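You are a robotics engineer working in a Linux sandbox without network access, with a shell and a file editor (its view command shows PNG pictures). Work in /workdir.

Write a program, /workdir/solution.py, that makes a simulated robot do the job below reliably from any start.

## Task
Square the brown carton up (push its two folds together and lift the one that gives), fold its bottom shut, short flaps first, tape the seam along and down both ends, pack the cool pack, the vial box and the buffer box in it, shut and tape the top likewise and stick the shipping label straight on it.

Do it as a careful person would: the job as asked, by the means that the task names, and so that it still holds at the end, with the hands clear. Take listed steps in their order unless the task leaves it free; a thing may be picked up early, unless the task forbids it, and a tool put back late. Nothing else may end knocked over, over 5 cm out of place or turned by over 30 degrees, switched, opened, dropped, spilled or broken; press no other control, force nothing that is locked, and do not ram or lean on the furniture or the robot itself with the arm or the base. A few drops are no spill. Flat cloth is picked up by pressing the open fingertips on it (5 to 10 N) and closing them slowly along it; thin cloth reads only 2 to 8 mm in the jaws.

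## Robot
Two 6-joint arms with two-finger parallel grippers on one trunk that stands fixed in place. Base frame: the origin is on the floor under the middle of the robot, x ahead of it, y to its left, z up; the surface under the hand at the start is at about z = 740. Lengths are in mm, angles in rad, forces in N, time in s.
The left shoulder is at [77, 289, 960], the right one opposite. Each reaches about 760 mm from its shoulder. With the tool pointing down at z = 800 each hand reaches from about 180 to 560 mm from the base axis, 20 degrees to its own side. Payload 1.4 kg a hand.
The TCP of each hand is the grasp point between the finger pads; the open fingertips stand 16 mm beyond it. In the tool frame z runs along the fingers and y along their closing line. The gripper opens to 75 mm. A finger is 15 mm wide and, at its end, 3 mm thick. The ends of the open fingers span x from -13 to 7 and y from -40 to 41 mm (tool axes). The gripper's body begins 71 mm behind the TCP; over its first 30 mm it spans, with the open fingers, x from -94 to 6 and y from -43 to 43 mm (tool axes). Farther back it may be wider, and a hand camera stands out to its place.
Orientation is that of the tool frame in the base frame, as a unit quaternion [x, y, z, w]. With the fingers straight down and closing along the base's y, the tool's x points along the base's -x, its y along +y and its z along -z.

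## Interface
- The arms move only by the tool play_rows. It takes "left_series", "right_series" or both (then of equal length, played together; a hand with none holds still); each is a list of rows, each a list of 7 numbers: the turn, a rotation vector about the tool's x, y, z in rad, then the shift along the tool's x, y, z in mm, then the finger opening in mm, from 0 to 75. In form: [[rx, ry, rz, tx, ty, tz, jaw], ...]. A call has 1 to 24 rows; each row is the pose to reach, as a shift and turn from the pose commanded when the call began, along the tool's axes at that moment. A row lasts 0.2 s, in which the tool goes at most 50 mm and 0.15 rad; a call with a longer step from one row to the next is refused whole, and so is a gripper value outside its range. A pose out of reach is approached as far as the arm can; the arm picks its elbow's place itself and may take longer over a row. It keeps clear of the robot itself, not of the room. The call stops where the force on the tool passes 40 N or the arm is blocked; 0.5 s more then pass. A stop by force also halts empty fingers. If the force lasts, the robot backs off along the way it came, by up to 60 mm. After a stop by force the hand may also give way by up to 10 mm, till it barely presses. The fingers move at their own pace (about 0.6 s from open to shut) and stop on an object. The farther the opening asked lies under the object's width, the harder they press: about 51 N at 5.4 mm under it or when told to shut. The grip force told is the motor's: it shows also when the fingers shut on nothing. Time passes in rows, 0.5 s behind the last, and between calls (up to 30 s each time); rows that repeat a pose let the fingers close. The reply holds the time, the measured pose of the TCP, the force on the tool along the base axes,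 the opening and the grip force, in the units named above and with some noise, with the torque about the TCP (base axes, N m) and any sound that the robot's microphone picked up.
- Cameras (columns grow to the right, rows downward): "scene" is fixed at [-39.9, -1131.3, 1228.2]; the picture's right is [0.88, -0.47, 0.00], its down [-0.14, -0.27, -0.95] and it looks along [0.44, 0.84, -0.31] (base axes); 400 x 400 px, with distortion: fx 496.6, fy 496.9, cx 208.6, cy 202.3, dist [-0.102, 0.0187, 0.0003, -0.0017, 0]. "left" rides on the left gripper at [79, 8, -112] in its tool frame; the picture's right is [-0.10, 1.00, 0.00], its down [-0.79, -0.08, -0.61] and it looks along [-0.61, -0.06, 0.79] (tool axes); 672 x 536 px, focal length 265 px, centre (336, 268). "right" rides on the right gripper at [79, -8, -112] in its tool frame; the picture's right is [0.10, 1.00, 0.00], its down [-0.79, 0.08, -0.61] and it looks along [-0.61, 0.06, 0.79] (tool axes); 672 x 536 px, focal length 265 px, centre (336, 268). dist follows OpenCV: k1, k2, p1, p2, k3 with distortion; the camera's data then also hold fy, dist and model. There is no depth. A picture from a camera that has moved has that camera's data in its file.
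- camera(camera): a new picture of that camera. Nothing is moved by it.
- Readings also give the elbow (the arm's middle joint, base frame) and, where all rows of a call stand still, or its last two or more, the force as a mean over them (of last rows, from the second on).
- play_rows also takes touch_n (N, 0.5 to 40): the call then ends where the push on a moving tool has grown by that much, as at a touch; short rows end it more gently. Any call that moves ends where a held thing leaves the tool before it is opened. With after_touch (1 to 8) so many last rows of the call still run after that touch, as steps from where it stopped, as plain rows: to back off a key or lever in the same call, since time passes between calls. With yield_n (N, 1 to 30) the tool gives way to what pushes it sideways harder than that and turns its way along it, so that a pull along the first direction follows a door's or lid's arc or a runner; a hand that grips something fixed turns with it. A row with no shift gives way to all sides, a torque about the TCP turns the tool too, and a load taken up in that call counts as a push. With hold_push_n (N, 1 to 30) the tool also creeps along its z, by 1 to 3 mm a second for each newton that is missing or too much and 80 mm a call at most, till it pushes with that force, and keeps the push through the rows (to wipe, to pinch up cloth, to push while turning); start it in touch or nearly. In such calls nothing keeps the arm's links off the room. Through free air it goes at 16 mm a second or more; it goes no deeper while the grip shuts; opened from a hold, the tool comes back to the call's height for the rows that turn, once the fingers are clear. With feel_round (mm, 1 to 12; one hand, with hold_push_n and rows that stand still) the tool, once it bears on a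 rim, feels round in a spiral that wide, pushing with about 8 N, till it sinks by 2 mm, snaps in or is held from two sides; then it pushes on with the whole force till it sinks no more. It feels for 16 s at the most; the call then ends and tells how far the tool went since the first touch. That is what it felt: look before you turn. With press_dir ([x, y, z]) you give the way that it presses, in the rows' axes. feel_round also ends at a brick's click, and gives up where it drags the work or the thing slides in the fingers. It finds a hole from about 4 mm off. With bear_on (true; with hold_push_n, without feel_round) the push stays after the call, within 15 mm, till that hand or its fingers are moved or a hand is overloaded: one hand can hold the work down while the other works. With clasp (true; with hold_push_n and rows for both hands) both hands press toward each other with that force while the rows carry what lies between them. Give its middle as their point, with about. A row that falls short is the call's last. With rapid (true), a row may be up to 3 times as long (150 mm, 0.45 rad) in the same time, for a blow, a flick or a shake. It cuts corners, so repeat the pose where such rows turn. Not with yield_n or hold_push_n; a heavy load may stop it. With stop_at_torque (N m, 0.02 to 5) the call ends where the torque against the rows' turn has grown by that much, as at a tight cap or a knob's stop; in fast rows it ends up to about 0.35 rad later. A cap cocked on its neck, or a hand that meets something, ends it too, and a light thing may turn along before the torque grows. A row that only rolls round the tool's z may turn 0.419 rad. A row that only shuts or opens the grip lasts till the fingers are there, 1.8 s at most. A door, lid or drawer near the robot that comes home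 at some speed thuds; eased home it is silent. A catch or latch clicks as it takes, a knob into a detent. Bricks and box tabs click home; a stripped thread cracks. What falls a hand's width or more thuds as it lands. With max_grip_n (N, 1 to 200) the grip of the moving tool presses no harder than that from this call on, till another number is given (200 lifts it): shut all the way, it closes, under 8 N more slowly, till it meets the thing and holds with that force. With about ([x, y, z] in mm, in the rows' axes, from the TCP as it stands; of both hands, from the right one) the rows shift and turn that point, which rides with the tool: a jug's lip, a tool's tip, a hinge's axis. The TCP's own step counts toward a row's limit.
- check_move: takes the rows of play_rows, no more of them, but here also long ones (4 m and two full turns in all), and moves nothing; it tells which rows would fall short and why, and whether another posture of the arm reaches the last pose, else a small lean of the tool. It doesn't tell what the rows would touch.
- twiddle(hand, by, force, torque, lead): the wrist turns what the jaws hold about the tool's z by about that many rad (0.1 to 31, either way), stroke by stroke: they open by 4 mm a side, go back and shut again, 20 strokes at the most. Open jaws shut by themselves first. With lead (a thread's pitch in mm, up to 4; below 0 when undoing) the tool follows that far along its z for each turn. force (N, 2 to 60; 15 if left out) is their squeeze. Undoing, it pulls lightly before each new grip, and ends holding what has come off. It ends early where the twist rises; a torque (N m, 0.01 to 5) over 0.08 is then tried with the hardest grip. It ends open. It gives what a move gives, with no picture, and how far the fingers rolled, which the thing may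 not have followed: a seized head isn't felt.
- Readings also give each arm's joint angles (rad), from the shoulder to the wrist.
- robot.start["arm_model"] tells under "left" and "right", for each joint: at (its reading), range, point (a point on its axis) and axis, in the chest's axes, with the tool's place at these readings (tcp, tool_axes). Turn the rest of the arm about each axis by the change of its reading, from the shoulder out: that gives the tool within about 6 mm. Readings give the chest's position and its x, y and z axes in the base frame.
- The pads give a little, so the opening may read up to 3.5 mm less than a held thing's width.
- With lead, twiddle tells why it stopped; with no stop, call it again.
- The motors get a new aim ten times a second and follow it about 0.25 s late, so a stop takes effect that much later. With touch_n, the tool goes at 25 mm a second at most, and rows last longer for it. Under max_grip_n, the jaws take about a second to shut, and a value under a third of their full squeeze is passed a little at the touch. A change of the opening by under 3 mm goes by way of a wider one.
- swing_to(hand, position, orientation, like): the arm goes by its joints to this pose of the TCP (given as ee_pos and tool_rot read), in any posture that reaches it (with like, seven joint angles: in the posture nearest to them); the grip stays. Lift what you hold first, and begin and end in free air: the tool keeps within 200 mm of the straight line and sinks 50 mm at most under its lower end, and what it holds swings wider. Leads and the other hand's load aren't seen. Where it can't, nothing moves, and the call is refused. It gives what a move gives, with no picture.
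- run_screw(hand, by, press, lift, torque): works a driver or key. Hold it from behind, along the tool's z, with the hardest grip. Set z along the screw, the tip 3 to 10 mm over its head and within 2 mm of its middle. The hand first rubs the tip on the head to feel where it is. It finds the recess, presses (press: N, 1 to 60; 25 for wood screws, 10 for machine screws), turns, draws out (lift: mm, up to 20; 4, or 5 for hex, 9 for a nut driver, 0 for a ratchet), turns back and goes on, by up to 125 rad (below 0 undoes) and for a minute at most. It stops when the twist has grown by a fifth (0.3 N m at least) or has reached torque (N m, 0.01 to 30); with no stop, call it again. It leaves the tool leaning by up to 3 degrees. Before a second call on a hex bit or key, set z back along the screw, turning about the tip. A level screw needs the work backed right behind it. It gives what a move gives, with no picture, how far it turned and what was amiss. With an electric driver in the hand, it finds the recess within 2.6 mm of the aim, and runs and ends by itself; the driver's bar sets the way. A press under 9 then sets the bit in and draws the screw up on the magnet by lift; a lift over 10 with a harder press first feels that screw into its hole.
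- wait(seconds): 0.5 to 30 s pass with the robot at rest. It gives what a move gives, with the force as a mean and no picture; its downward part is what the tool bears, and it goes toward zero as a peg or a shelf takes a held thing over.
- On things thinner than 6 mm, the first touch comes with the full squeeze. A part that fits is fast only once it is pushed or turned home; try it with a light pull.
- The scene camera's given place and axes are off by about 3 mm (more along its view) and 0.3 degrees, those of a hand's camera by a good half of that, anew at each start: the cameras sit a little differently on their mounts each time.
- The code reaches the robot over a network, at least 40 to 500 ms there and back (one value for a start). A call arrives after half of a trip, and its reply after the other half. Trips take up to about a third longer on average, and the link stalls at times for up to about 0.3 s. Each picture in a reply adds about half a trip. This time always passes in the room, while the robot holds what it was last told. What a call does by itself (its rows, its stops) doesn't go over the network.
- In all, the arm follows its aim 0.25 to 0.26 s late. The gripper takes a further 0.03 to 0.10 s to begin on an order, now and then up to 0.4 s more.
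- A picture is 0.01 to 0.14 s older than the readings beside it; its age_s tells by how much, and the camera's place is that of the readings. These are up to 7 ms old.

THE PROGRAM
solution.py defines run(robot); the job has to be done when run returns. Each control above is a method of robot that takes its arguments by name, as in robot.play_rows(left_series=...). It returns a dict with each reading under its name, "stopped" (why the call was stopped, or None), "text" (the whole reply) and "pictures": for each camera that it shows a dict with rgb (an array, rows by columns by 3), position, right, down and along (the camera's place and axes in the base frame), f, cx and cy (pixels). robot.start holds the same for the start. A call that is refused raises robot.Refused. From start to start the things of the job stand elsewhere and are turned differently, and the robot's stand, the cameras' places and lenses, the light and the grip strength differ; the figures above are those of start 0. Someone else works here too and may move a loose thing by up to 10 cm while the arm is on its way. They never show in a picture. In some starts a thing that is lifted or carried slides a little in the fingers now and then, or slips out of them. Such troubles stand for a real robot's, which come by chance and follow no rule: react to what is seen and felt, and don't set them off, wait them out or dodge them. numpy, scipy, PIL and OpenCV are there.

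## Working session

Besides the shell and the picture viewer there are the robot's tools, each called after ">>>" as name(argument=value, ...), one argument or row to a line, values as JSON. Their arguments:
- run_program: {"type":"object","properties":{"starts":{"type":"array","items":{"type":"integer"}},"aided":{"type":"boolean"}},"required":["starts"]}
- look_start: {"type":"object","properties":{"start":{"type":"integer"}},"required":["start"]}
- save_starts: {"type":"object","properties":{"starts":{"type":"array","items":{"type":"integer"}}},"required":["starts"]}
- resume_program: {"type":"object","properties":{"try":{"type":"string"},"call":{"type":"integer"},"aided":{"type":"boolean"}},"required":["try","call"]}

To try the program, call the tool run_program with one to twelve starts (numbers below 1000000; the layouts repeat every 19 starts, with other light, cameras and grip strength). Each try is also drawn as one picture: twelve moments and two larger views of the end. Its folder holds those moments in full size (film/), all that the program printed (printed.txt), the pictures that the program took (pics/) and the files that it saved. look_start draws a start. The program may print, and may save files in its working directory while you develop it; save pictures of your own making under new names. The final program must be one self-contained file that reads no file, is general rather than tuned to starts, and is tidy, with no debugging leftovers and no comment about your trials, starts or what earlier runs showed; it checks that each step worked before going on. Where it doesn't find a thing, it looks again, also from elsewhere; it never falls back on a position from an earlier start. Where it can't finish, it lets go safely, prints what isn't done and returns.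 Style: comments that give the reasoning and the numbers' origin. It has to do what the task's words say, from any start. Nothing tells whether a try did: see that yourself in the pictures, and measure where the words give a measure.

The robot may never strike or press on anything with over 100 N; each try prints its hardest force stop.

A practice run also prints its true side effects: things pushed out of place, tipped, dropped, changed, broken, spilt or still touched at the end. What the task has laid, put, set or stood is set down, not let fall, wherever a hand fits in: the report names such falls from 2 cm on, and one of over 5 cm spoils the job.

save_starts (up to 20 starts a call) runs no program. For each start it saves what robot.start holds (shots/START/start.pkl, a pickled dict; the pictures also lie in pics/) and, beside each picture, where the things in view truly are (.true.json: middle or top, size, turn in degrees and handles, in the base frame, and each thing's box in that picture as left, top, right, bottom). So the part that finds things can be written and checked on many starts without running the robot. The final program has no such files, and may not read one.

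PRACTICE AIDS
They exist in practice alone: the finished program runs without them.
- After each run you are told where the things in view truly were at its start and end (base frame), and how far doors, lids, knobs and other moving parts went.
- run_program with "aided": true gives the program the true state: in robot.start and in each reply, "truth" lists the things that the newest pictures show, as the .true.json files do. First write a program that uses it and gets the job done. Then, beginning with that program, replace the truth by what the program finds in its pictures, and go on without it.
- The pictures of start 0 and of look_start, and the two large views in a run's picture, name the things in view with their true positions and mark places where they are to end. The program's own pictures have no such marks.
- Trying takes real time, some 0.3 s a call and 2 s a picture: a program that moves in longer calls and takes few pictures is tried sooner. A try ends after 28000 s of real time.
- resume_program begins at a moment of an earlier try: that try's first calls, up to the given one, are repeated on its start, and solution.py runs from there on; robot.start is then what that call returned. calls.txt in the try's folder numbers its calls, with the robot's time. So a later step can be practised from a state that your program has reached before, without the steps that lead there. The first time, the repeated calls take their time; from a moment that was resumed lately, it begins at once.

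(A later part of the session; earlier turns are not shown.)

```bash
cd /workdir; cat src/i_carton.py
```

```text
# ------------------------------------------------------------- squaring up

def drag(body, goal):
    """Slides the flat carton's middle toward a goal under a fingertip of each hand, turning it
    by 50 degrees at most."""
    start = body.things['carton'].middle
    end = start.toward(goal, min(1, rad(50) / (start.gap(goal)[1] + 1e-9)))
    across = start.R.T @ rz(-wrap(end.yaw - start.yaw) / 2) @ Y * 105
    count = int(max(start.gap(end) / vec(10, 0.05))) + 2
    ways = {}
    for arm in body.both:
        places = [start.toward(end, t) @ (across * arm.side) + 8 * Z for t in np.linspace(0, 1, count)]
        farthest = max(places, key=lambda place: np.linalg.norm(place - arm_base(arm.hand)))
        turn = arm.eased(Pose(farthest + 40 * Z, leaning(12 * arm.side, 5)), 0.25).R
        ways[arm] = [pointing(Pose(), place, turn) for place in places]
    slide(body, 'carton', ways, 5, 2.5, 0)
    body.things['carton'] = Flat(end @ Pose((0, SHORT, 0)))


# Squaring is told for the carton's frame F and the angle (degrees) of its end walls to the
# table. One hand is a stop at the lower fold; the other raises the opposite fold toward it.
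# `side` is the stop's side.
FINGER_EDGE = vec(-28, 0, -2)   # a point on the fingers' slanted back edges
WALL_PEAK = 142                 # the walls go no farther than 135 degrees, and spring back from there to about 90


def stop_pose(F, side, lean=45.0, shift=(0, 0, 0)):
    return pointing(F, (vec(3, 116, -1) + shift) * (1, side, 1), leaning(side * lean))


def poke_pose(F, place):
    return pointing(F, place, leaning(6, 8))


def fold_place(angle, stop=LEFT_FOLD):
    """Where the upper fold is, with the lower one at y = stop."""
    return vec(3, stop - 2 * LONG - 2 * SHORT * np.cos(rad(angle)), BOARD + 2 * SHORT * np.sin(rad(angle)))


def fold_force(angle):
    """What turns the creases, aimed ever more downward so that the carton needs no stop at last."""
    return vec(0, np.interp(angle, (25, 35, 50, 70, 90, 105, 120, 150), (13, 11, 8, 6, 4, 2.5, 1.5, 0)),
               -np.interp(angle, (10, 25, 50, 70, 90, 105, 120, 150), (2, 3, 4, 5, 7, 9, 9, 7)))


def raise_pose(F, side, angle, off=0.0, stop=LEFT_FOLD):
    place = (fold_place(angle, stop) + (-3, -3 - off, 2)) * (1, side, 1)
    return pointing(F, place, outward(-side, np.interp(angle, (30, 105, 150), (20, -8, -12))), FINGER_EDGE)


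def set_stop(body, F, side):
    """Presses the stopping hand's fingertips on the table beside the fold; returns where the fold will lie."""
    arm = body.left if side > 0 else body.right
    body.move({arm: [stop_pose(F, side)]}, 4)
    body.press({arm: (TIP, [(stop_pose(F, side), -force * Z) for force in (0, 6, 12)])})
    return side * (F.inv() @ arm.pose @ TIP)[1] - 5


def against_stop(body, F, side, point, rows, leans=45.0):
    """Plays rows (pose, force in F) of the pushing hand while the stop takes up the push."""
    stop, pusher = body.both[::int(side)]
    body.press({pusher: (point, [(pose, F.R @ force) for pose, force in rows]),
                stop: (TIP, [(stop_pose(F, side, lean), F.R @ (0, -0.7 * force[1], -12))
                             for (_, force), lean in zip(rows, np.broadcast_to(leans, len(rows)))])})


def push_folds_together(body, F):
    """Squeezes the flat carton between its folds and lifts the right one till it gives.
    Returns where the left fold lies."""
    left, right = body.both
    travel(body, {left: stop_pose(F, 1, shift=(0, 4, 60)), right: poke_pose(F, (3, -280, 60))}, 0)
    confirm(body, 'carton', left, right)
    body.move({left: [stop_pose(F, 1, shift=(0, 4, 13))], right: [poke_pose(F, (3, -280, 12))]}, 15)
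    body.settle(left, right)
    body.move({right: [poke_pose(F, (3, -272, 1))]}, 4)
    stop = set_stop(body, F, 1)

    def squeeze(lifts, forces):
        """The right fold, lifted by so many degrees about the left one, is pushed toward that."""
        spans = [rx(-rad(lift)) @ (0, -376, 0) for lift in lifts]
        against_stop(body, F, 1, TIP, [(poke_pose(F, span + (3, stop, 1)), -unit(span) * force)
                                       for span, force in zip(spans, forces)])
        return np.linalg.norm(left.pose @ TIP - right.pose @ TIP)

    squeeze([0] * 4, (0, 3, 6, 9))
    squeeze(np.linspace(0, 8, 8), [10] * 8)
    span = squeeze([8] * 3, (13, 16, 16))
    for force in range(19, 35, 3):
        last, span = span, squeeze(8 + vec(1.5, 3, 1.5, 0, -1.5, 0), [force] * 6)
        if span < last - 4:
            break
    else:
        raise Failed('the folds do not give')
    # A first bend that stays, so that the fingers' back edges get hold of the fold.
    stop = (F.inv() @ left.pose @ TIP)[1] - 5
    for angles, shares in ((np.linspace(25, 46, 7), np.ones(7)), (np.linspace(43, 12, 8), np.linspace(0.6, 0, 8))):
        against_stop(body, F, 1, TIP, [(poke_pose(F, fold_place(angle, stop) + (0, -6, -4)), fold_force(angle) * share)
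                                       for angle, share in zip(angles, shares)])
    body.move({right: [poke_pose(F, fold_place(12, stop) + (0, -25, 10))]})
    return stop


def raise_walls(body, F, side, stop, start):
    """Pushes the upper fold from its present angle far beyond square, holds it there while the
    creases take a set, and lets it spring back."""
    still, pusher = body.both[::int(side)]

    def rows(angles, shares=1.0):
        return [(raise_pose(F, side, angle, 0, stop), fold_force(angle) * (1, side, 1) * share)
                for angle, share in zip(angles, np.broadcast_to(shares, len(angles)))]

    body.move({pusher: [raise_pose(F, side, start, 22, stop) + 15 * Z]}, jaws={pusher: 50})
    body.move({pusher: [raise_pose(F, side, start, off, stop) for off in (22, 6)]}, 8)
    against_stop(body, F, side, FINGER_EDGE, rows([start] * 4, (0.2, 0.4, 0.6, 0.7)))
    angles = np.linspace(start + 2, 108, int((108 - start) / 3) + 1)
    against_stop(body, F, side, FINGER_EDGE, rows(angles), np.interp(angles, (70, 100), (45, 50)))
    # From here on the wall leans over the stop, so that has to go.
    body.move({still: [stop_pose(F, side, lean, shift) for lean, shift in
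                       ((50, (0, 25, 8)), (50, (0, 80, 50)), (30, (0, 130, 140)))]}, 20)
    back = np.linspace(WALL_PEAK, 84, 18)
    for part, seconds in ((rows(np.linspace(110, WALL_PEAK, 14)), 5), (rows(back, np.interp(back, (95, WALL_PEAK), (0, 0.7))), 0.5)):
        body.press({pusher: (FINGER_EDGE, [(pose, F.R @ force) for pose, force in part])})
        body.wait(seconds)
    body.move({pusher: [pusher.meant + F.R @ (0, -side * out, up) for out, up in ((20, 20), (60, 70))]})


def bend_again(body, box):
    """Pushes the lying carton's walls over against the way that they lean."""
    side = -np.sign(box.x[4])
    F, start = box.frame @ Pose((0, -SHORT * np.sin(box.x[4]), 0)), 87 - deg(abs(box.x[4]))
    still, pusher = body.both[::int(side)]
    travel(body, {still: stop_pose(F, side, shift=(0, 20, 50)), pusher: raise_pose(F, side, start, 30) + 40 * Z}, 0)
    confirm(body, 'carton', still, pusher)
    body.move({still: [stop_pose(F, side, shift=(0, 6, 13))]}, 15)
    body.settle(still, pusher)
    raise_walls(body, F, side, set_stop(body, F, side), start)


# --------------------------------------------------------- tipping and turning

NEXT_STANCE = {'lying': 'stilts', 'stilts': 'lying shut', 'lying shut': 'upright'}
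# Where the end walls are clasped, from their middles, so that the hands' roots stay off the table.
CLASP_SHIFT = {'lying': vec(0, 0, 22), 'stilts': vec(-20, 0, 0), 'lying shut': vec(-18, 0, 22)}


def clasp_pose(arm, box, goal, share, gap=0.0, lift=0.0, swing=-56.0):
    """Both open fingertips on an end wall, a share of the way from box to goal. The wrist leans
    32 degrees off the wall's normal: at first toward `swing` degrees ahead of the vertical."""
    angle = share * np.pi / 2 * (goal.stance != box.stance)
    between = box.frame.toward(goal.frame, share)
    height = (box.middle.p[2] - TABLE) * np.cos(angle) + (goal.middle.p[2] - TABLE) * np.sin(angle) + lift
    wrist = ry(angle + rad(swing)) @ (0, arm.side * np.cos(rad(32)), np.sin(rad(32)))
    place = ry(angle) @ CLASP_SHIFT[box.stance] + (0, arm.side * (LONG + BOARD + gap), height)
    return pointing(between, place, axes(-wrist, -arm.side * Y), vec(-9, 0, 16))


def clasp_swing(arm, box, goal):
    """The joints' least room and the swing that gives the most: a quarter turn takes nearly the
    whole range of the wrist's pitch."""
    def room(swing):
        return min(arm.room(clasp_pose(arm, box, goal, *stage, swing))
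                   for stage in ((0, 22, 0), (0, 0, 0), (0, 0, 22), (0.5, 0, 22), (1, 0, 22), (1, 22, 0)))
    return max((room(swing), swing) for swing in (range(-66, -43, 2) if goal.stance != box.stance else range(-40, 21, 5)))


def clasp(body, goal):
    """Lifts the carton between both hands and sets it down as the goal: in the same stance, or
    turned a quarter with its near side up."""
    box = body.things['carton']
    swings = {arm: clasp_swing(arm, box, goal)[1] for arm in body.both}

    def at(arm, share, gap, lift=0):
        return clasp_pose(arm, box, goal, share, gap, lift, swings[arm])

    def squeeze(rows):
        body.press({arm: (TIP, [(at(arm, share, gap, lift), box.frame.toward(goal.frame, share).R @ (0, -arm.side * force, 0))
                                for share, gap, lift, force in rows]) for arm in body.both})

    travel(body, {arm: at(arm, 0, 30, 90) for arm in body.both}, OPEN)
    confirm(body, 'carton', *body.both)
    body.move({arm: [at(arm, 0, 22), at(arm, 0, 12)] for arm in body.both}, 22)
    body.settle(*body.both)
    squeeze([(0, gap, 0, force) for gap, force in ((6, 0), (2, 0), (0, 2), (0, 4), (0, 6), (0, 7), (0, 7))])
    body.things['carton'] = goal
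    squeeze([(0, 0, lift, 7) for lift in (8, 16, 22)] + [(share, 0, 22, 7) for share in np.linspace(0.04, 1, 21)])
    squeeze([(1, 0, lift, 7) for lift in (15, 9, 4, 0, -3, -3)]
            + [(1, gap, 0, force) for gap, force in ((0, 4), (0, 1), (5, 0), (15, 0), (22, 0))])
    body.move({arm: [Pose(at(arm, 1, 45, 60).p, at(arm, 0.75, 45).R)] for arm in body.both})


def steer_pose(arm, lid, point, normal, off=0.0, up=0.0):
    """The shut fingers reaching 24 mm below a wall's upper edge and touching that at a point of
    the lid; the right hand takes the opposite point."""
    normal = lid.R @ normal * arm.side
    point = lid @ (point * arm.side) + normal * off + up * Z
    turn = arm.eased(Pose(point, leaning(25 * arm.side)), 0.25).R
    ends, roots = np.stack([finger_corners(0, side).reshape(2, 4, 3) for side in (-1, 1)], axis=1).reshape(2, 8, 3) @ turn.T
    level = ends[:, 2].min() + 24
    rim = ends + (roots - ends) * ((level - ends[:, 2]) / (roots - ends)[:, 2])[:, None]
    place = point - rim.mean(axis=0)
    return Pose(place - normal * ((place + np.vstack([ends, rim]) - point) @ normal).min(), turn)


def steer(body, place, turn, point, normal):
    """Turns the carton and slides it to a place, squeezed with 4.5 N between two fingertips."""
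    box = body.things['carton']
    end = box.moved(Pose(place, rz(box.frame.yaw + turn)))

    def squeeze(rows):
        lids = [box.lid.toward(end.lid, t) for t, _, _ in rows]
        body.press({arm: (TIP, [(steer_pose(arm, lid, point, normal, off), -force * arm.side * unit(lid.R @ (unit(point) + normal)))
                                for lid, (_, off, force) in zip(lids, rows)]) for arm in body.both})

    travel(body, {arm: steer_pose(arm, box.lid, point, normal, 25, 60) for arm in body.both}, 0)
    confirm(body, 'carton', *body.both)
    body.move({arm: [steer_pose(arm, box.lid, point, normal, *way) for way in ((18, 30), (15, 0))] for arm in body.both}, 15)
    body.settle(*body.both, within=2, tries=2)
    count = int(max(box.frame.gap(end.frame) / vec(8, 0.075))) + 6
    body.things['carton'] = end
    squeeze([(0, off, force) for off, force in ((8, 0), (3, 0), (0, 1), (0, 3), (0, 4.5))]
            + [(t, 0, 4.5) for t in np.r_[np.linspace(0, 1, count), 1, 1]])
    squeeze([(1, off, force) for off, force in ((0, 2), (2, 0), (8, 0), (15, 0))])
    body.move({arm: [steer_pose(arm, end.lid, point, normal, 25, 60)] for arm in body.both}, 20)


LONG_WALLS, END_WALLS = (vec(SHORT + BOARD, 38, 0), X), (vec(-25, LONG + BOARD, 0), Y)


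# ------------------------------------------------------------------- folding

def hinge_frame(box):
    return box.middle + SHORT_HINGE * Z


def fold_short_flaps(body, peak):
    """Bends both short flaps in to a peak angle (degrees), with the fingertips 52 mm from the
    creases. Held there for 20 s, they keep about 0.6 of that angle; without the wait only half."""
    B, point = hinge_frame(body.things['carton']), vec(4, 0, 15)

    def at(arm, angle, off=0.0):
        place = rx(arm.side * rad(angle)) @ (0, arm.side * (BOARD + off), 52) + (0, arm.side * LONG, 0)
        return pointing(B, place, outward(arm.side, np.interp(angle, (100, 150), (32, 22))), point)

    def bend(angles, share):
        body.press({arm: (point, [(at(arm, angle), B.R @ rx(arm.side * rad(min(angle, 110))) @ (-arm.side * Y)
                                   * share * np.interp(angle, (0, 45), (0.5, 3))) for angle in angles]) for arm in body.both})

    clear = {arm: arm.eased(at(arm, 0, 35) + 20 * Z) for arm in body.both}
    travel(body, clear, 30)
    confirm(body, 'carton', *body.both)
    body.move({arm: [at(arm, 0, 15)] for arm in body.both}, 15)
    body.settle(*body.both)
    bend(np.linspace(0, 70, 16), 1)
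    bend(np.linspace(70, peak, int((peak - 70) / 5) + 2), 1)
    body.wait(20)
    bend(np.linspace(peak, peak / 2, 12), 0)
    body.things['carton'].x[5:7] = rad(0.6 * peak)
    body.move({arm: [pose] for arm, pose in clear.items()})


def bar_axes(azimuth, slope, roll):
    """The shut fingers' slanted back edge as a bar that points this way (degrees)."""
    return rz(rad(azimuth)) @ ry(rad(slope)) @ rx(rad(roll)) @ ry(-rad(45)) @ axes(-Z, X)


# The points of the fingers that bear on the long flaps' edges, and on the short flaps.
FLAP_POINT, BAR_POINT = {'left': vec(-37, 0, -11), 'right': vec(6, 10, -16)}, vec(-50, 0, -24)


def flap_pose(arm, B, angle, off=0.0):
    """The left hand on the near long flap's edge, or the right one on the far flap's. At last
    the left one's fingers lie across the seam."""
    if arm.hand == 'left':
        along, turn = 68, bar_axes(np.interp(angle, (65, 88), (-128, -135)), np.interp(angle, (45, 72, 88), (17, 12, 4)),
                                   np.interp(angle, (50, 80), (35, 28)))
    else:
        along, turn = -10, ry(-rad(np.interp(angle, (45, 72), (39, 43)))) @ rx(rad(40)) @ axes(-Z, -Y)
    edge = ry(-rad(angle)) @ (2, 0, FLAP) + (SHORT + 0.3 * off, along, LONG_HINGE - SHORT_HINGE + off)
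    return pointing(B, edge * (-arm.side, 1, 1), turn, FLAP_POINT[arm.hand])


def flap_force(arm, B, angle):
    """Mostly downward, so that the table's friction holds the carton."""
    right = arm.hand == 'right'
    return B.R @ (arm.side * np.interp(angle, (0, 12, 30, 50, 75), (2, 4.5 + right, 3 + right, 2, 0)), 0,
                  -np.interp(angle, (0, 30, 50, 75, 90), (8, 8, 6, 6, 5 if right else 16)) - right)


def bar_pose(B, up, along=0.0):
    """The right hand's fingers lying along the seam, over both short flaps."""
    return pointing(B, (2, 8 + along, up), rz(rad(22)) @ rx(rad(45)) @ axes(-Z, Y), BAR_POINT)


def fold_long_flaps(body, hold_short):
    """Shuts both long flaps and leaves the left hand lying on them. With hold_short the right hand
    first keeps the short flaps down till the near long flap is over them."""
    B, (left, right) = hinge_frame(body.things['carton']), body.both
    extra = {arm: np.zeros(3) for arm in body.both}

    def touch(*arms):
        body.press({arm: (FLAP_POINT[arm.hand], [(flap_pose(arm, B, 0, off), flap_force(arm, B, 0) * share * (share, 1, 1))
                                                 for off, share in ((8, 0), (3, 0.1), (0, 0.4), (0, 0.7), (0, 1))]) for arm in arms})

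    def bend(angles, *arms):
        body.follow({arm: (FLAP_POINT[arm.hand], [(flap_pose(arm, B, angle), flap_force(arm, B, angle)) for angle in angles])
                     for arm in arms}, extra)

    def beside(arm):
        return arm.eased(flap_pose(arm, B, 0, 30) + (0, 100 * arm.side, 15))

    def above(arm):
        return [arm.eased(flap_pose(arm, B, 0, 28)), flap_pose(arm, B, 0, 14)]

    if hold_short:
        travel(body, {left: beside(left), right: right.eased(bar_pose(B, 85, -170))}, 0)
        confirm(body, 'carton', left, right)
        body.move({left: above(left), right: [right.eased(bar_pose(B, 75, -30)), bar_pose(B, 45)]}, 20)
        body.settle(left, right)
        body.press({right: (BAR_POINT, [(bar_pose(B, up), -np.interp(up, (-18, 25), (9, 0)) * Z) for up in np.linspace(40, -18, 10)])})
        touch(left)
        bend(np.linspace(2, 44, 13), left)
        body.move({right: [bar_pose(B, 0), bar_pose(B, 12, -5), bar_pose(B, 16, -110),
                           right.eased(bar_pose(B, 30, -190)), right.eased(bar_pose(B, 85, -200))]}, 15)
        travel(body, {right: beside(right)})
        body.move({right: above(right)}, 20)
        body.settle(right)
        touch(right)
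        bend(np.linspace(2, 44, 10), right)
    else:
        travel(body, {arm: beside(arm) for arm in body.both}, 0)
        confirm(body, 'carton', left, right)
        body.move({arm: above(arm) for arm in body.both}, 20)
        body.settle(left, right)
        touch(left, right)
        bend(np.r_[np.linspace(2, 20, 6), np.linspace(24, 44, 6)], left, right)
    bend(np.linspace(48, 76, 9), left, right)
    angles = np.r_[np.linspace(78, 90, 6), 90, 90]
    body.press({left: (FLAP_POINT['left'], [(flap_pose(left, B, angle), flap_force(left, B, angle)) for angle in angles]),
                right: (FLAP_POINT['right'], [(flap_pose(right, B, min(angle, 82)), -4 * Z) for angle in angles])})
    body.press({right: (TIP, [(flap_pose(right, B, 82, off), -force * Z) for off, force in ((0, 2), (5, 0), (15, 0), (30, 0))])})
    body.things['carton'].x[5:] = SHUT
    body.move({right: [right.eased(right.meant + (0, -160, 40))]})
    box = body.things['carton']
    box, _ = measure(body, box, *[box.with_flaps(rad(flaps)) for flaps in ((85, 85, 85, 25), (85, 85, 25, 85))])
    if not box.shut:
        raise Failed('a long flap has slipped from under the hand')
```

```bash
cd /workdir; cat src/j_tape.py src/k_packing.py src/l_label.py
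```

```text
# -------------------------------------------------------------------- taping

# Grips on the gun's handle. The wrist reaches the one for taping only once the gun lies turned
# to the left, so the other one carries it to such a station and home again.
CARRY, GRIP = Pose((-76, -18, 28), DOWN), Pose((-38, -18, 28), axes(-Z, X))
GUN_JAW = 60.0
ROLLER_RADIUS = 11.5
WALL = -(LONG + BOARD + ROLLER_RADIUS)      # the roller's middle while it touches the right end wall


def gun_frame(lid, y, z):
    """The gun upright in the seam's plane, leaning 5 degrees to the right, with its roller at y, z of the lid."""
    turn = rx(rad(5)) @ np.column_stack([-Z, -Y, -X])
    return lid @ Pose(vec(0, y, z) - turn @ Gun.ROLLER, turn)


def take_gun(body, grip):
    if not any(pick(body, Gun.name, body.right, grip, GUN_JAW) for _ in range(4)):
        raise Failed('the tape gun cannot be taken')


def carry_gun(body, frame):
    take_gun(body, CARRY)
    put(body, body.right, frame, GUN_JAW)


def gauge_gun(body):
    """Measures by its hub how far the gun has slid in the fingers."""
    right, level = body.right, Pose((0, 0, TABLE))
    view, gun = snap_view(body, right), Gun(level)
    view.pose = level @ right.grasp.inv() @ right.errors.mount()
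    gun.spread[:4] = 12, 1, 0.01, 8
    if fit(gun, [view], (60, 40, 24, 16, 10, 6, 4)).support > 0.4:
        right.hold(right.thing, right.grasp @ level.inv() @ gun.frame)
    check_hold(right)


def hold_down(body):
    """Lays the left hand's fingers across the seam of the shut carton."""
    left, B = body.left, hinge_frame(body.things['carton'])
    travel(body, {left: left.eased(flap_pose(left, B, 90, 48) + (0, 60, 15))}, 0)
    confirm(body, 'carton', left)
    body.move({left: [flap_pose(left, B, 90, off) for off in (33, 15)]}, 20)
    body.settle(left)
    body.press({left: (FLAP_POINT['left'], [(flap_pose(left, B, 90, off), -force * Z)
                                            for off, force in ((9, 0), (5, 1), (3, 4), (3, 10), (3, 16))])})


def tape_half(body):
    """With the left hand on the lid: rolls tape up the right end wall and along the seam to 30 mm
    beyond its middle, tears it off there and lays the gun down again."""
    left, right = body.both
    lid, on_lid = body.things['carton'].lid, left.meant
    take_gun(body, GRIP)
    station = right.thing.frame

    def at(y, z):
        return right.carrying(gun_frame(lid, y, z))

    def roll(rows, held=False):
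        plans = {right: (right.grasp @ Gun.ROLLER, [(at(y, z), lid.R @ (0, along, up)) for y, z, along, up in rows])}
        if held:    # 24 N on the lid keep the carton from sliding or tipping under the roller's 7.5 N
            plans[left] = FLAP_POINT['left'], [(on_lid, lid.R @ (0, -0.4 * row[2], -24)) for row in rows]
        body.press(plans)

    def on_top(ys):
        return [(y, ROLLER_RADIUS, 1, -8) for y in ys]

    body.move({right: [right.eased(right.meant + 40 * Z), at(-260, 40)]}, 25)
    gauge_gun(body)
    body.move({right: [at(-165, -20), at(WALL - 14, -52)]}, 25)
    body.settle(right, within=2)
    # The roller cannot climb over the edge under pressure, so it goes round that in the air.
    roll([(WALL - off, -52, force, 0) for off, force in ((8, 0), (2, 0.5), (0, 3), (0, 7), (0, 7.5))]
         + [(WALL, z, 7.5, 1.5) for z in np.r_[np.linspace(-46, -12, 6), -12]]
         + [(WALL + y, z, force, 0) for y, z, force in ((0, -12, 3), (-3, -8, 0), (-3, 6, 0), (5, 15, 0), (15, 17, 0), (21, 15, 0))]
         + [(WALL + 21, ROLLER_RADIUS, 0, -force) for force in (2, 6, 8, 8)], held=True)
    roll(on_top(np.linspace(-98, -45, 10)))
    body.press({left: (FLAP_POINT['left'], [(on_lid + up * Z, -force * Z) for up, force in ((0, 16), (0, 8), (2, 1), (10, 0), (28, 0))])})
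    body.move({left: [left.eased(on_lid + (-18, 90, 62))]})
    roll(on_top(np.linspace(-39, 30, 12)))
    # Lifting the gun and taking it back draws the tape over the blade.
    roll([(30, z, 0, -force) for z, force in ((ROLLER_RADIUS, 4), (12, 0), (25, 0), (45, 0))])
    body.move({right: [at(-140, 70), at(-260, 60), right.eased(right.carrying(station) + 110 * Z)]}, 25)
    put(body, right, station, GUN_JAW)


def taped_halves(box, views):
    """For the left and the right half: whether tape lies on the seam and down the end wall."""
    halves = []
    for turn in (0, np.pi):
        lid = box.lid @ Pose(R=rz(turn))
        wall = lid @ Pose((0, LONG + BOARD, 0), rx(-np.pi / 2))
        facing = [view for view in views if (lid.inv() @ view.pose.p)[1] > LONG + 40]
        halves.append((vote(views, 'tape', plane(lid, (-12, 4), (13, 105))).mean(),
                       vote(facing, 'tape', plane(wall, (-12, 8), (13, 36))).mean()))
    return np.min(halves, axis=1) > 0.5


def align(body, place):
    """Brings the carton square to the robot and to its place, if it stands too far off."""
    for _ in range(4):
        frame = body.things['carton'].frame
        if abs(frame.yaw) < rad(7) and np.linalg.norm(frame.p - place) < 20:
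            return
        steer(body, place, -frame.yaw, *END_WALLS)
        measure(body, body.things['carton'])
    raise Failed('the carton cannot be brought to its place')


def seal(body, place, packed):
    """Shuts and tapes the upper end. The gun reaches the right end only, so the carton is turned
    round between the halves. Over an empty carton the short flaps are bent so far that they
    stay level; over a packed one they have to be held."""
    bent = False
    for _ in range(9):
        box = body.things['carton']
        guesses = [box.with_flaps(flaps) for flaps in (box.x[5:], SHUT, rad((60, 60, 0, 0)), rad((75, 75, 45, 45)))]
        box, views = measure(body, *guesses)
        left, right = taped_halves(box, views) if box.shut else (False, False)
        long_open = box.x[7:].max() < rad(25)
        if left and right:
            return
        if right:
            steer(body, place, rad(120) - box.frame.yaw, *LONG_WALLS)
            continue
        align(body, place)
        if box.shut:
            hold_down(body)
            tape_half(body)
        elif long_open and (not bent or box.x[5:7].min() < rad(25)):
            fold_short_flaps(body, 103 if packed else 152)
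            bent = True
        else:
            fold_long_flaps(body, packed and long_open)
            tape_half(body)
    raise Failed('the tape does not hold')


# ------------------------------------------------------------------- packing

# For each item, in the order of packing: its place across and along the carton and the height of
# its underside; the degrees by which the wrist leans toward the robot and outward, so that the
# hand's roots pass the flaps; and the fingertips' height over the item's underside. The cool
# pack and the vial box go side by side, and the buffer box on the vial box.
BERTHS = {'cool pack': (37, -2, 7, 21, 0, 11), 'vial box': (-21, -7, 11, -9, 4, 26), 'buffer box': (-18, -2, 48, -8, 0, 16)}
ITEM_FORCE = 25     # N: ample for these weights, and it does not crush a card box
HAUL_JAW = 22.0


def item_jaw(item):
    return min(OPEN, item.width + 20)


def hand_gap(things, pose, jaw):
    return gap_to(things, placed(pose, hand_balls(jaw)))


def item_grips(body, item, things):
    """The upright grips across an item that are in reach and free of these things, the best first."""
    options = []
    for arm, turn in itertools.product(body.both, (0, np.pi)):
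        grip = Pose((0, 0, BERTHS[item.name][5] + TIP[2]), rz(turn) @ axes(-Z, X))
        pose = item.frame @ grip
        room = min(arm.room(pose), arm.room(pose + 15 * Z))
        if room > 0.06 and min(hand_gap(things, pose + up * Z, item_jaw(item)) for up in (0, 25, 60)) > 4:
            if gap_to(things, arm_balls(arm, arm.joints(pose), item_jaw(item))[4:]) > 4:
                options.append((room, arm, grip))
    return [option[1:] for option in sorted(options, key=lambda option: -option[0])]


def others(body, *names):
    return [thing for name, thing in body.things.items() if name not in names]


def haul_poses(body, item, shift):
    """The nearer hand's poses that slide an item by a shift, with both tips on its top."""
    arm = min(body.both, key=lambda arm: np.linalg.norm(item.frame.p + shift / 2 - arm_base(arm.hand)))
    places = [item.frame.p + item.size[2] * Z + t * shift for t in np.linspace(0, 1, int(np.linalg.norm(shift) / 8) + 3)]
    farthest = max(places, key=lambda place: np.linalg.norm(place - arm_base(arm.hand)))
    facing = rz(np.arctan2(*(farthest - arm_base(arm.hand))[1::-1])) @ leaning(0, 10)
    turn = arm.eased(Pose(farthest + 30 * Z, facing), 0.2).R
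    return arm, [pointing(Pose(), place, turn, vec(-3 + 9 * min(1, 4 * abs(turn[2, 0])), 0, 16)) for place in places]


def haul_way(body, ground, item, things):
    """The shortest free shift that brings an item to where a hand can grip it, or None."""
    rim = item.balls()
    allowed = min(4, gap_to(things, placed(item.frame, rim)) - 2)
    for far, turn in itertools.product(range(30, 200, 15), rad(np.arange(0, 360, 15))):
        way = rz(turn) @ X
        frames = [item.frame + step * way for step in range(0, far + 1, 15)]
        if (ground.gap(placed(frames[-1], rim)) > 5 and gap_to(things, np.vstack([placed(frame, rim) for frame in frames])) > allowed
                and all(item_grips(body, item.moved(frame), things) for frame in frames[-2:])):
            arm, poses = haul_poses(body, item, far * way)
            if all(arm.room(pose) > 0.05 and hand_gap(things, pose, HAUL_JAW) > 4 for pose in (poses[0], poses[-1])):
                return far * way
    return None


def haul(body, ground, name):
    """Slides an item that no hand can grip to where one can. Returns whether there was a way."""
    item = body.things[name]
    shift = haul_way(body, ground, item, others(body, name))
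    if shift is None:
        return False
    arm, poses = haul_poses(body, item, shift)
    slide(body, name, {arm: poses}, 4, 2, HAUL_JAW)
    body.things[name] = item.moved(item.frame + shift)
    refind(body, name, look_round(body, item.frame.p + shift, 280, [arm]), body.both)
    return True


def lay_in(body, arm):
    """Lowers the held item into the carton, leaning the wrist as it goes down, and lets go."""
    box, item = body.things['carton'], arm.thing
    x, y, floor, tilt, lean, _ = BERTHS[item.name]
    # The camera is to stand out to the arm's own side, over the short flap.
    spin = rz(arm.side * np.pi / 2 * np.sign(arm.grasp.R[0, 0]))

    def at(share, height):
        turn = ry(-rad(tilt * share)) @ rx(-arm.side * rad(lean * share))
        edge = item.width / 2 * abs(turn[2, 0])
        return arm.eased(arm.carrying(box.frame @ Pose((x * share, y * arm.side, height + edge), turn @ spin)), 0.12)

    travel(body, {arm: at(0, 205)})
    check_hold(arm)
    confirm(body, 'carton', arm)
    body.move({arm: [at(0, 170), at(0, 140), at(0.2, 115)]}, 20)
    body.settle(arm)
    body.move({arm: [at(0.6, floor + 45), at(0.9, floor + 20), at(1, floor + 8), at(1, floor)]}, 8)
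    out = [at(0.9, floor + 20), at(0.6, floor + 45), at(0.2, 115)], [at(0, 150), at(0, 200)]
    check_hold(arm)
    arm.hold()
    body.fingers(arm, min(OPEN, arm.width + 6), 4, max_grip_n=200)
    body.move({arm: out[0]}, 12)
    body.move({arm: out[1]}, 25)


def seen_inside(body, name, arm):
    """Looks into the carton from above for an item's colour."""
    box = body.things['carton']
    views = look(body, {arm: (box.middle.p, box.frame @ (-15, 30 * arm.side, 370))})
    height = BERTHS[name][2] + ITEMS[name][0][2]
    area = 4 * (vote(views, ITEMS[name][2], plane(box.frame + height * Z, (-SHORT, -LONG), (SHORT, LONG))) > 0.5).sum()
    return area > 250


def pack(body, ground, name):
    for _ in range(6):
        grips = item_grips(body, body.things[name], others(body, name))
        if not grips:
            if not haul(body, ground, name):
                break
            continue
        arm, grip = grips[0]
        rest(body, body.arms[OTHER[arm.hand]])
        if pick(body, name, arm, grip, item_jaw(body.things[name]), ITEM_FORCE):
            item = arm.thing
            lay_in(body, arm)
            if seen_inside(body, name, arm):
                return
            body.things[name] = search(body, name, item.frame.p, body.both, 3)
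    raise Failed(f'the {name} cannot be taken')


# ----------------------------------------------------------------- labelling

PINCH = 12.0        # how far the fingertips reach onto the label's free end, which stands out by 23 mm
LABEL_X = -35.0     # the middle of the near long flap, so that the label lies flat beside the seam


def pinch_pose(frame, place, pitch=35.0):
    """Fingers along the label and pitched down, one above it and one below."""
    return pointing(frame, place, ry(rad(pitch)) @ axes(X, Y))


def peel_poses(label):
    """Before the label, close before it, at its free end, and pulled up from there."""
    frame, back = label.frame @ Pose((PINCH - 57, 0, Label.HEIGHT)), ry(rad(35)) @ -X
    return [pinch_pose(frame, place) for place in (70 * back + 20 * Z, 35 * back, (-12, 0, 3), (0, 0, 0), (30, 0, 83), (-40, 0, 140))]


def peel(body):
    right = body.right
    for _ in range(3):
        planned = body.things['label']
        label = refind(body, 'label', look_round(body, planned.frame.p + Label.HEIGHT * Z, 230, [right]), [right])
        if label.frame.gap(planned.frame)[0] < 15:
            break
    before, near, under, end, up, away = peel_poses(label)
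    travel(body, {right: before}, 26)
    body.move({right: [near]}, 15)
    body.settle(right)
    body.move({right: [under, end]}, 8)
    body.settle(right)
    body.fingers(right, 0, 5, max_grip_n=200)
    body.move({right: [up]}, 5)
    body.move({right: [away, right.eased(Pose((*away.p[:2], TABLE + 270), away.R))]}, 15)


def stick(body):
    """Lets the hanging label's far end touch the lid and lowers the pinched end round that. The
    left hand holds it down while the right one lets go."""
    left, right = body.both
    lid = body.things['carton'].lid
    frame = lid @ Pose((LABEL_X, 0, 0), rz(np.pi / 2))

    def at(slope, up=0.0):
        """It hangs from the fingers at a slope of 48 degrees, with 101 mm between its ends."""
        return pinch_pose(frame, ry(rad(slope)) @ (-101, 0, 0) + (57, 0, up), np.interp(slope, (10, 48), (31, 35)))

    def finger(y, up=0.0):
        return pointing(lid, (LABEL_X, y, up), leaning(32))

    travel(body, {right: at(48, 70)})
    confirm(body, 'carton', right)
    body.move({right: [at(48, 25)]}, 15)
    body.settle(right)
    body.move({right: [at(48, 8)] + [at(slope) for slope in (48, 40, 32, 24, 16, 8, 3)]}, 8)
    body.play({left: route(body, left, finger(60, 70), 0)}, {left: 0})
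    body.move({left: [finger(35, 20)]}, 20)
    body.settle(left)
    body.press({left: (TIP, [(finger(y, up), -force * Z) for y, up, force in (
        (35, 10, 0), (35, 3, 0), (35, 0, 2), (35, 0, 6), (35, 0, 6), (35, 0, 2), (35, 10, 0), (20, 14, 0), (5, 12, 0),
        (5, 3, 0), (5, 0, 2), (5, 0, 6), (5, 0, 6))])})
    end = right.meant
    body.move({right: [end + 4 * Z] * 2}, jaws={right: 10})
    body.move({right: [end + lid.R @ (0, -10, 5), end + lid.R @ (0, -25, 6)]}, 4)
    body.move({right: [end + lid.R @ (0, -70, 40)]}, 15)
    body.press({left: (TIP, [(finger(5, up), -force * Z) for up, force in ((0, 2), (5, 0), (20, 0), (50, 0))])})
    rest(body, right)


def smooth(body, frame):
    """Dabs the label down all over with both fingertips; rubbing would drag it."""
    left = body.left

    def at(along, across, up):
        return pointing(frame, (along, across, up), rz(-np.pi / 2) @ outward(1, 20))

    travel(body, {left: left.eased(at(35, 0, 60))}, 24)
    body.move({left: [at(35, 0, 16)]}, 20)
    body.settle(left)
    body.press({left: (TIP, [(at(along, across, up), -force * Z)
                             for along, across in ((35, 0), (35, 24), (35, -24), (0, -24), (0, 24), (-15, 0), (-35, 0), (-35, 24), (-35, -24))
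                             for up, force in ((14, 0), (4, 0), (0, 3), (0, 7), (0, 7), (0, 2), (14, 0))])})
    body.move({left: [left.eased(left.meant + 50 * Z)]})


def stuck_label(body):
    """The label as it lies on the lid (its frame, x to the left), or None."""
    box, views = measure(body, body.things['carton'])
    label = Label(box.lid @ Pose((LABEL_X, 0, 0), rz(np.pi / 2)))
    label.x[3] = box.lid.p[2] - TABLE - Label.HEIGHT
    label.spread[3] = 2
    return label.frame + Label.HEIGHT * Z if fit(label, views).support > 0.45 else None
```

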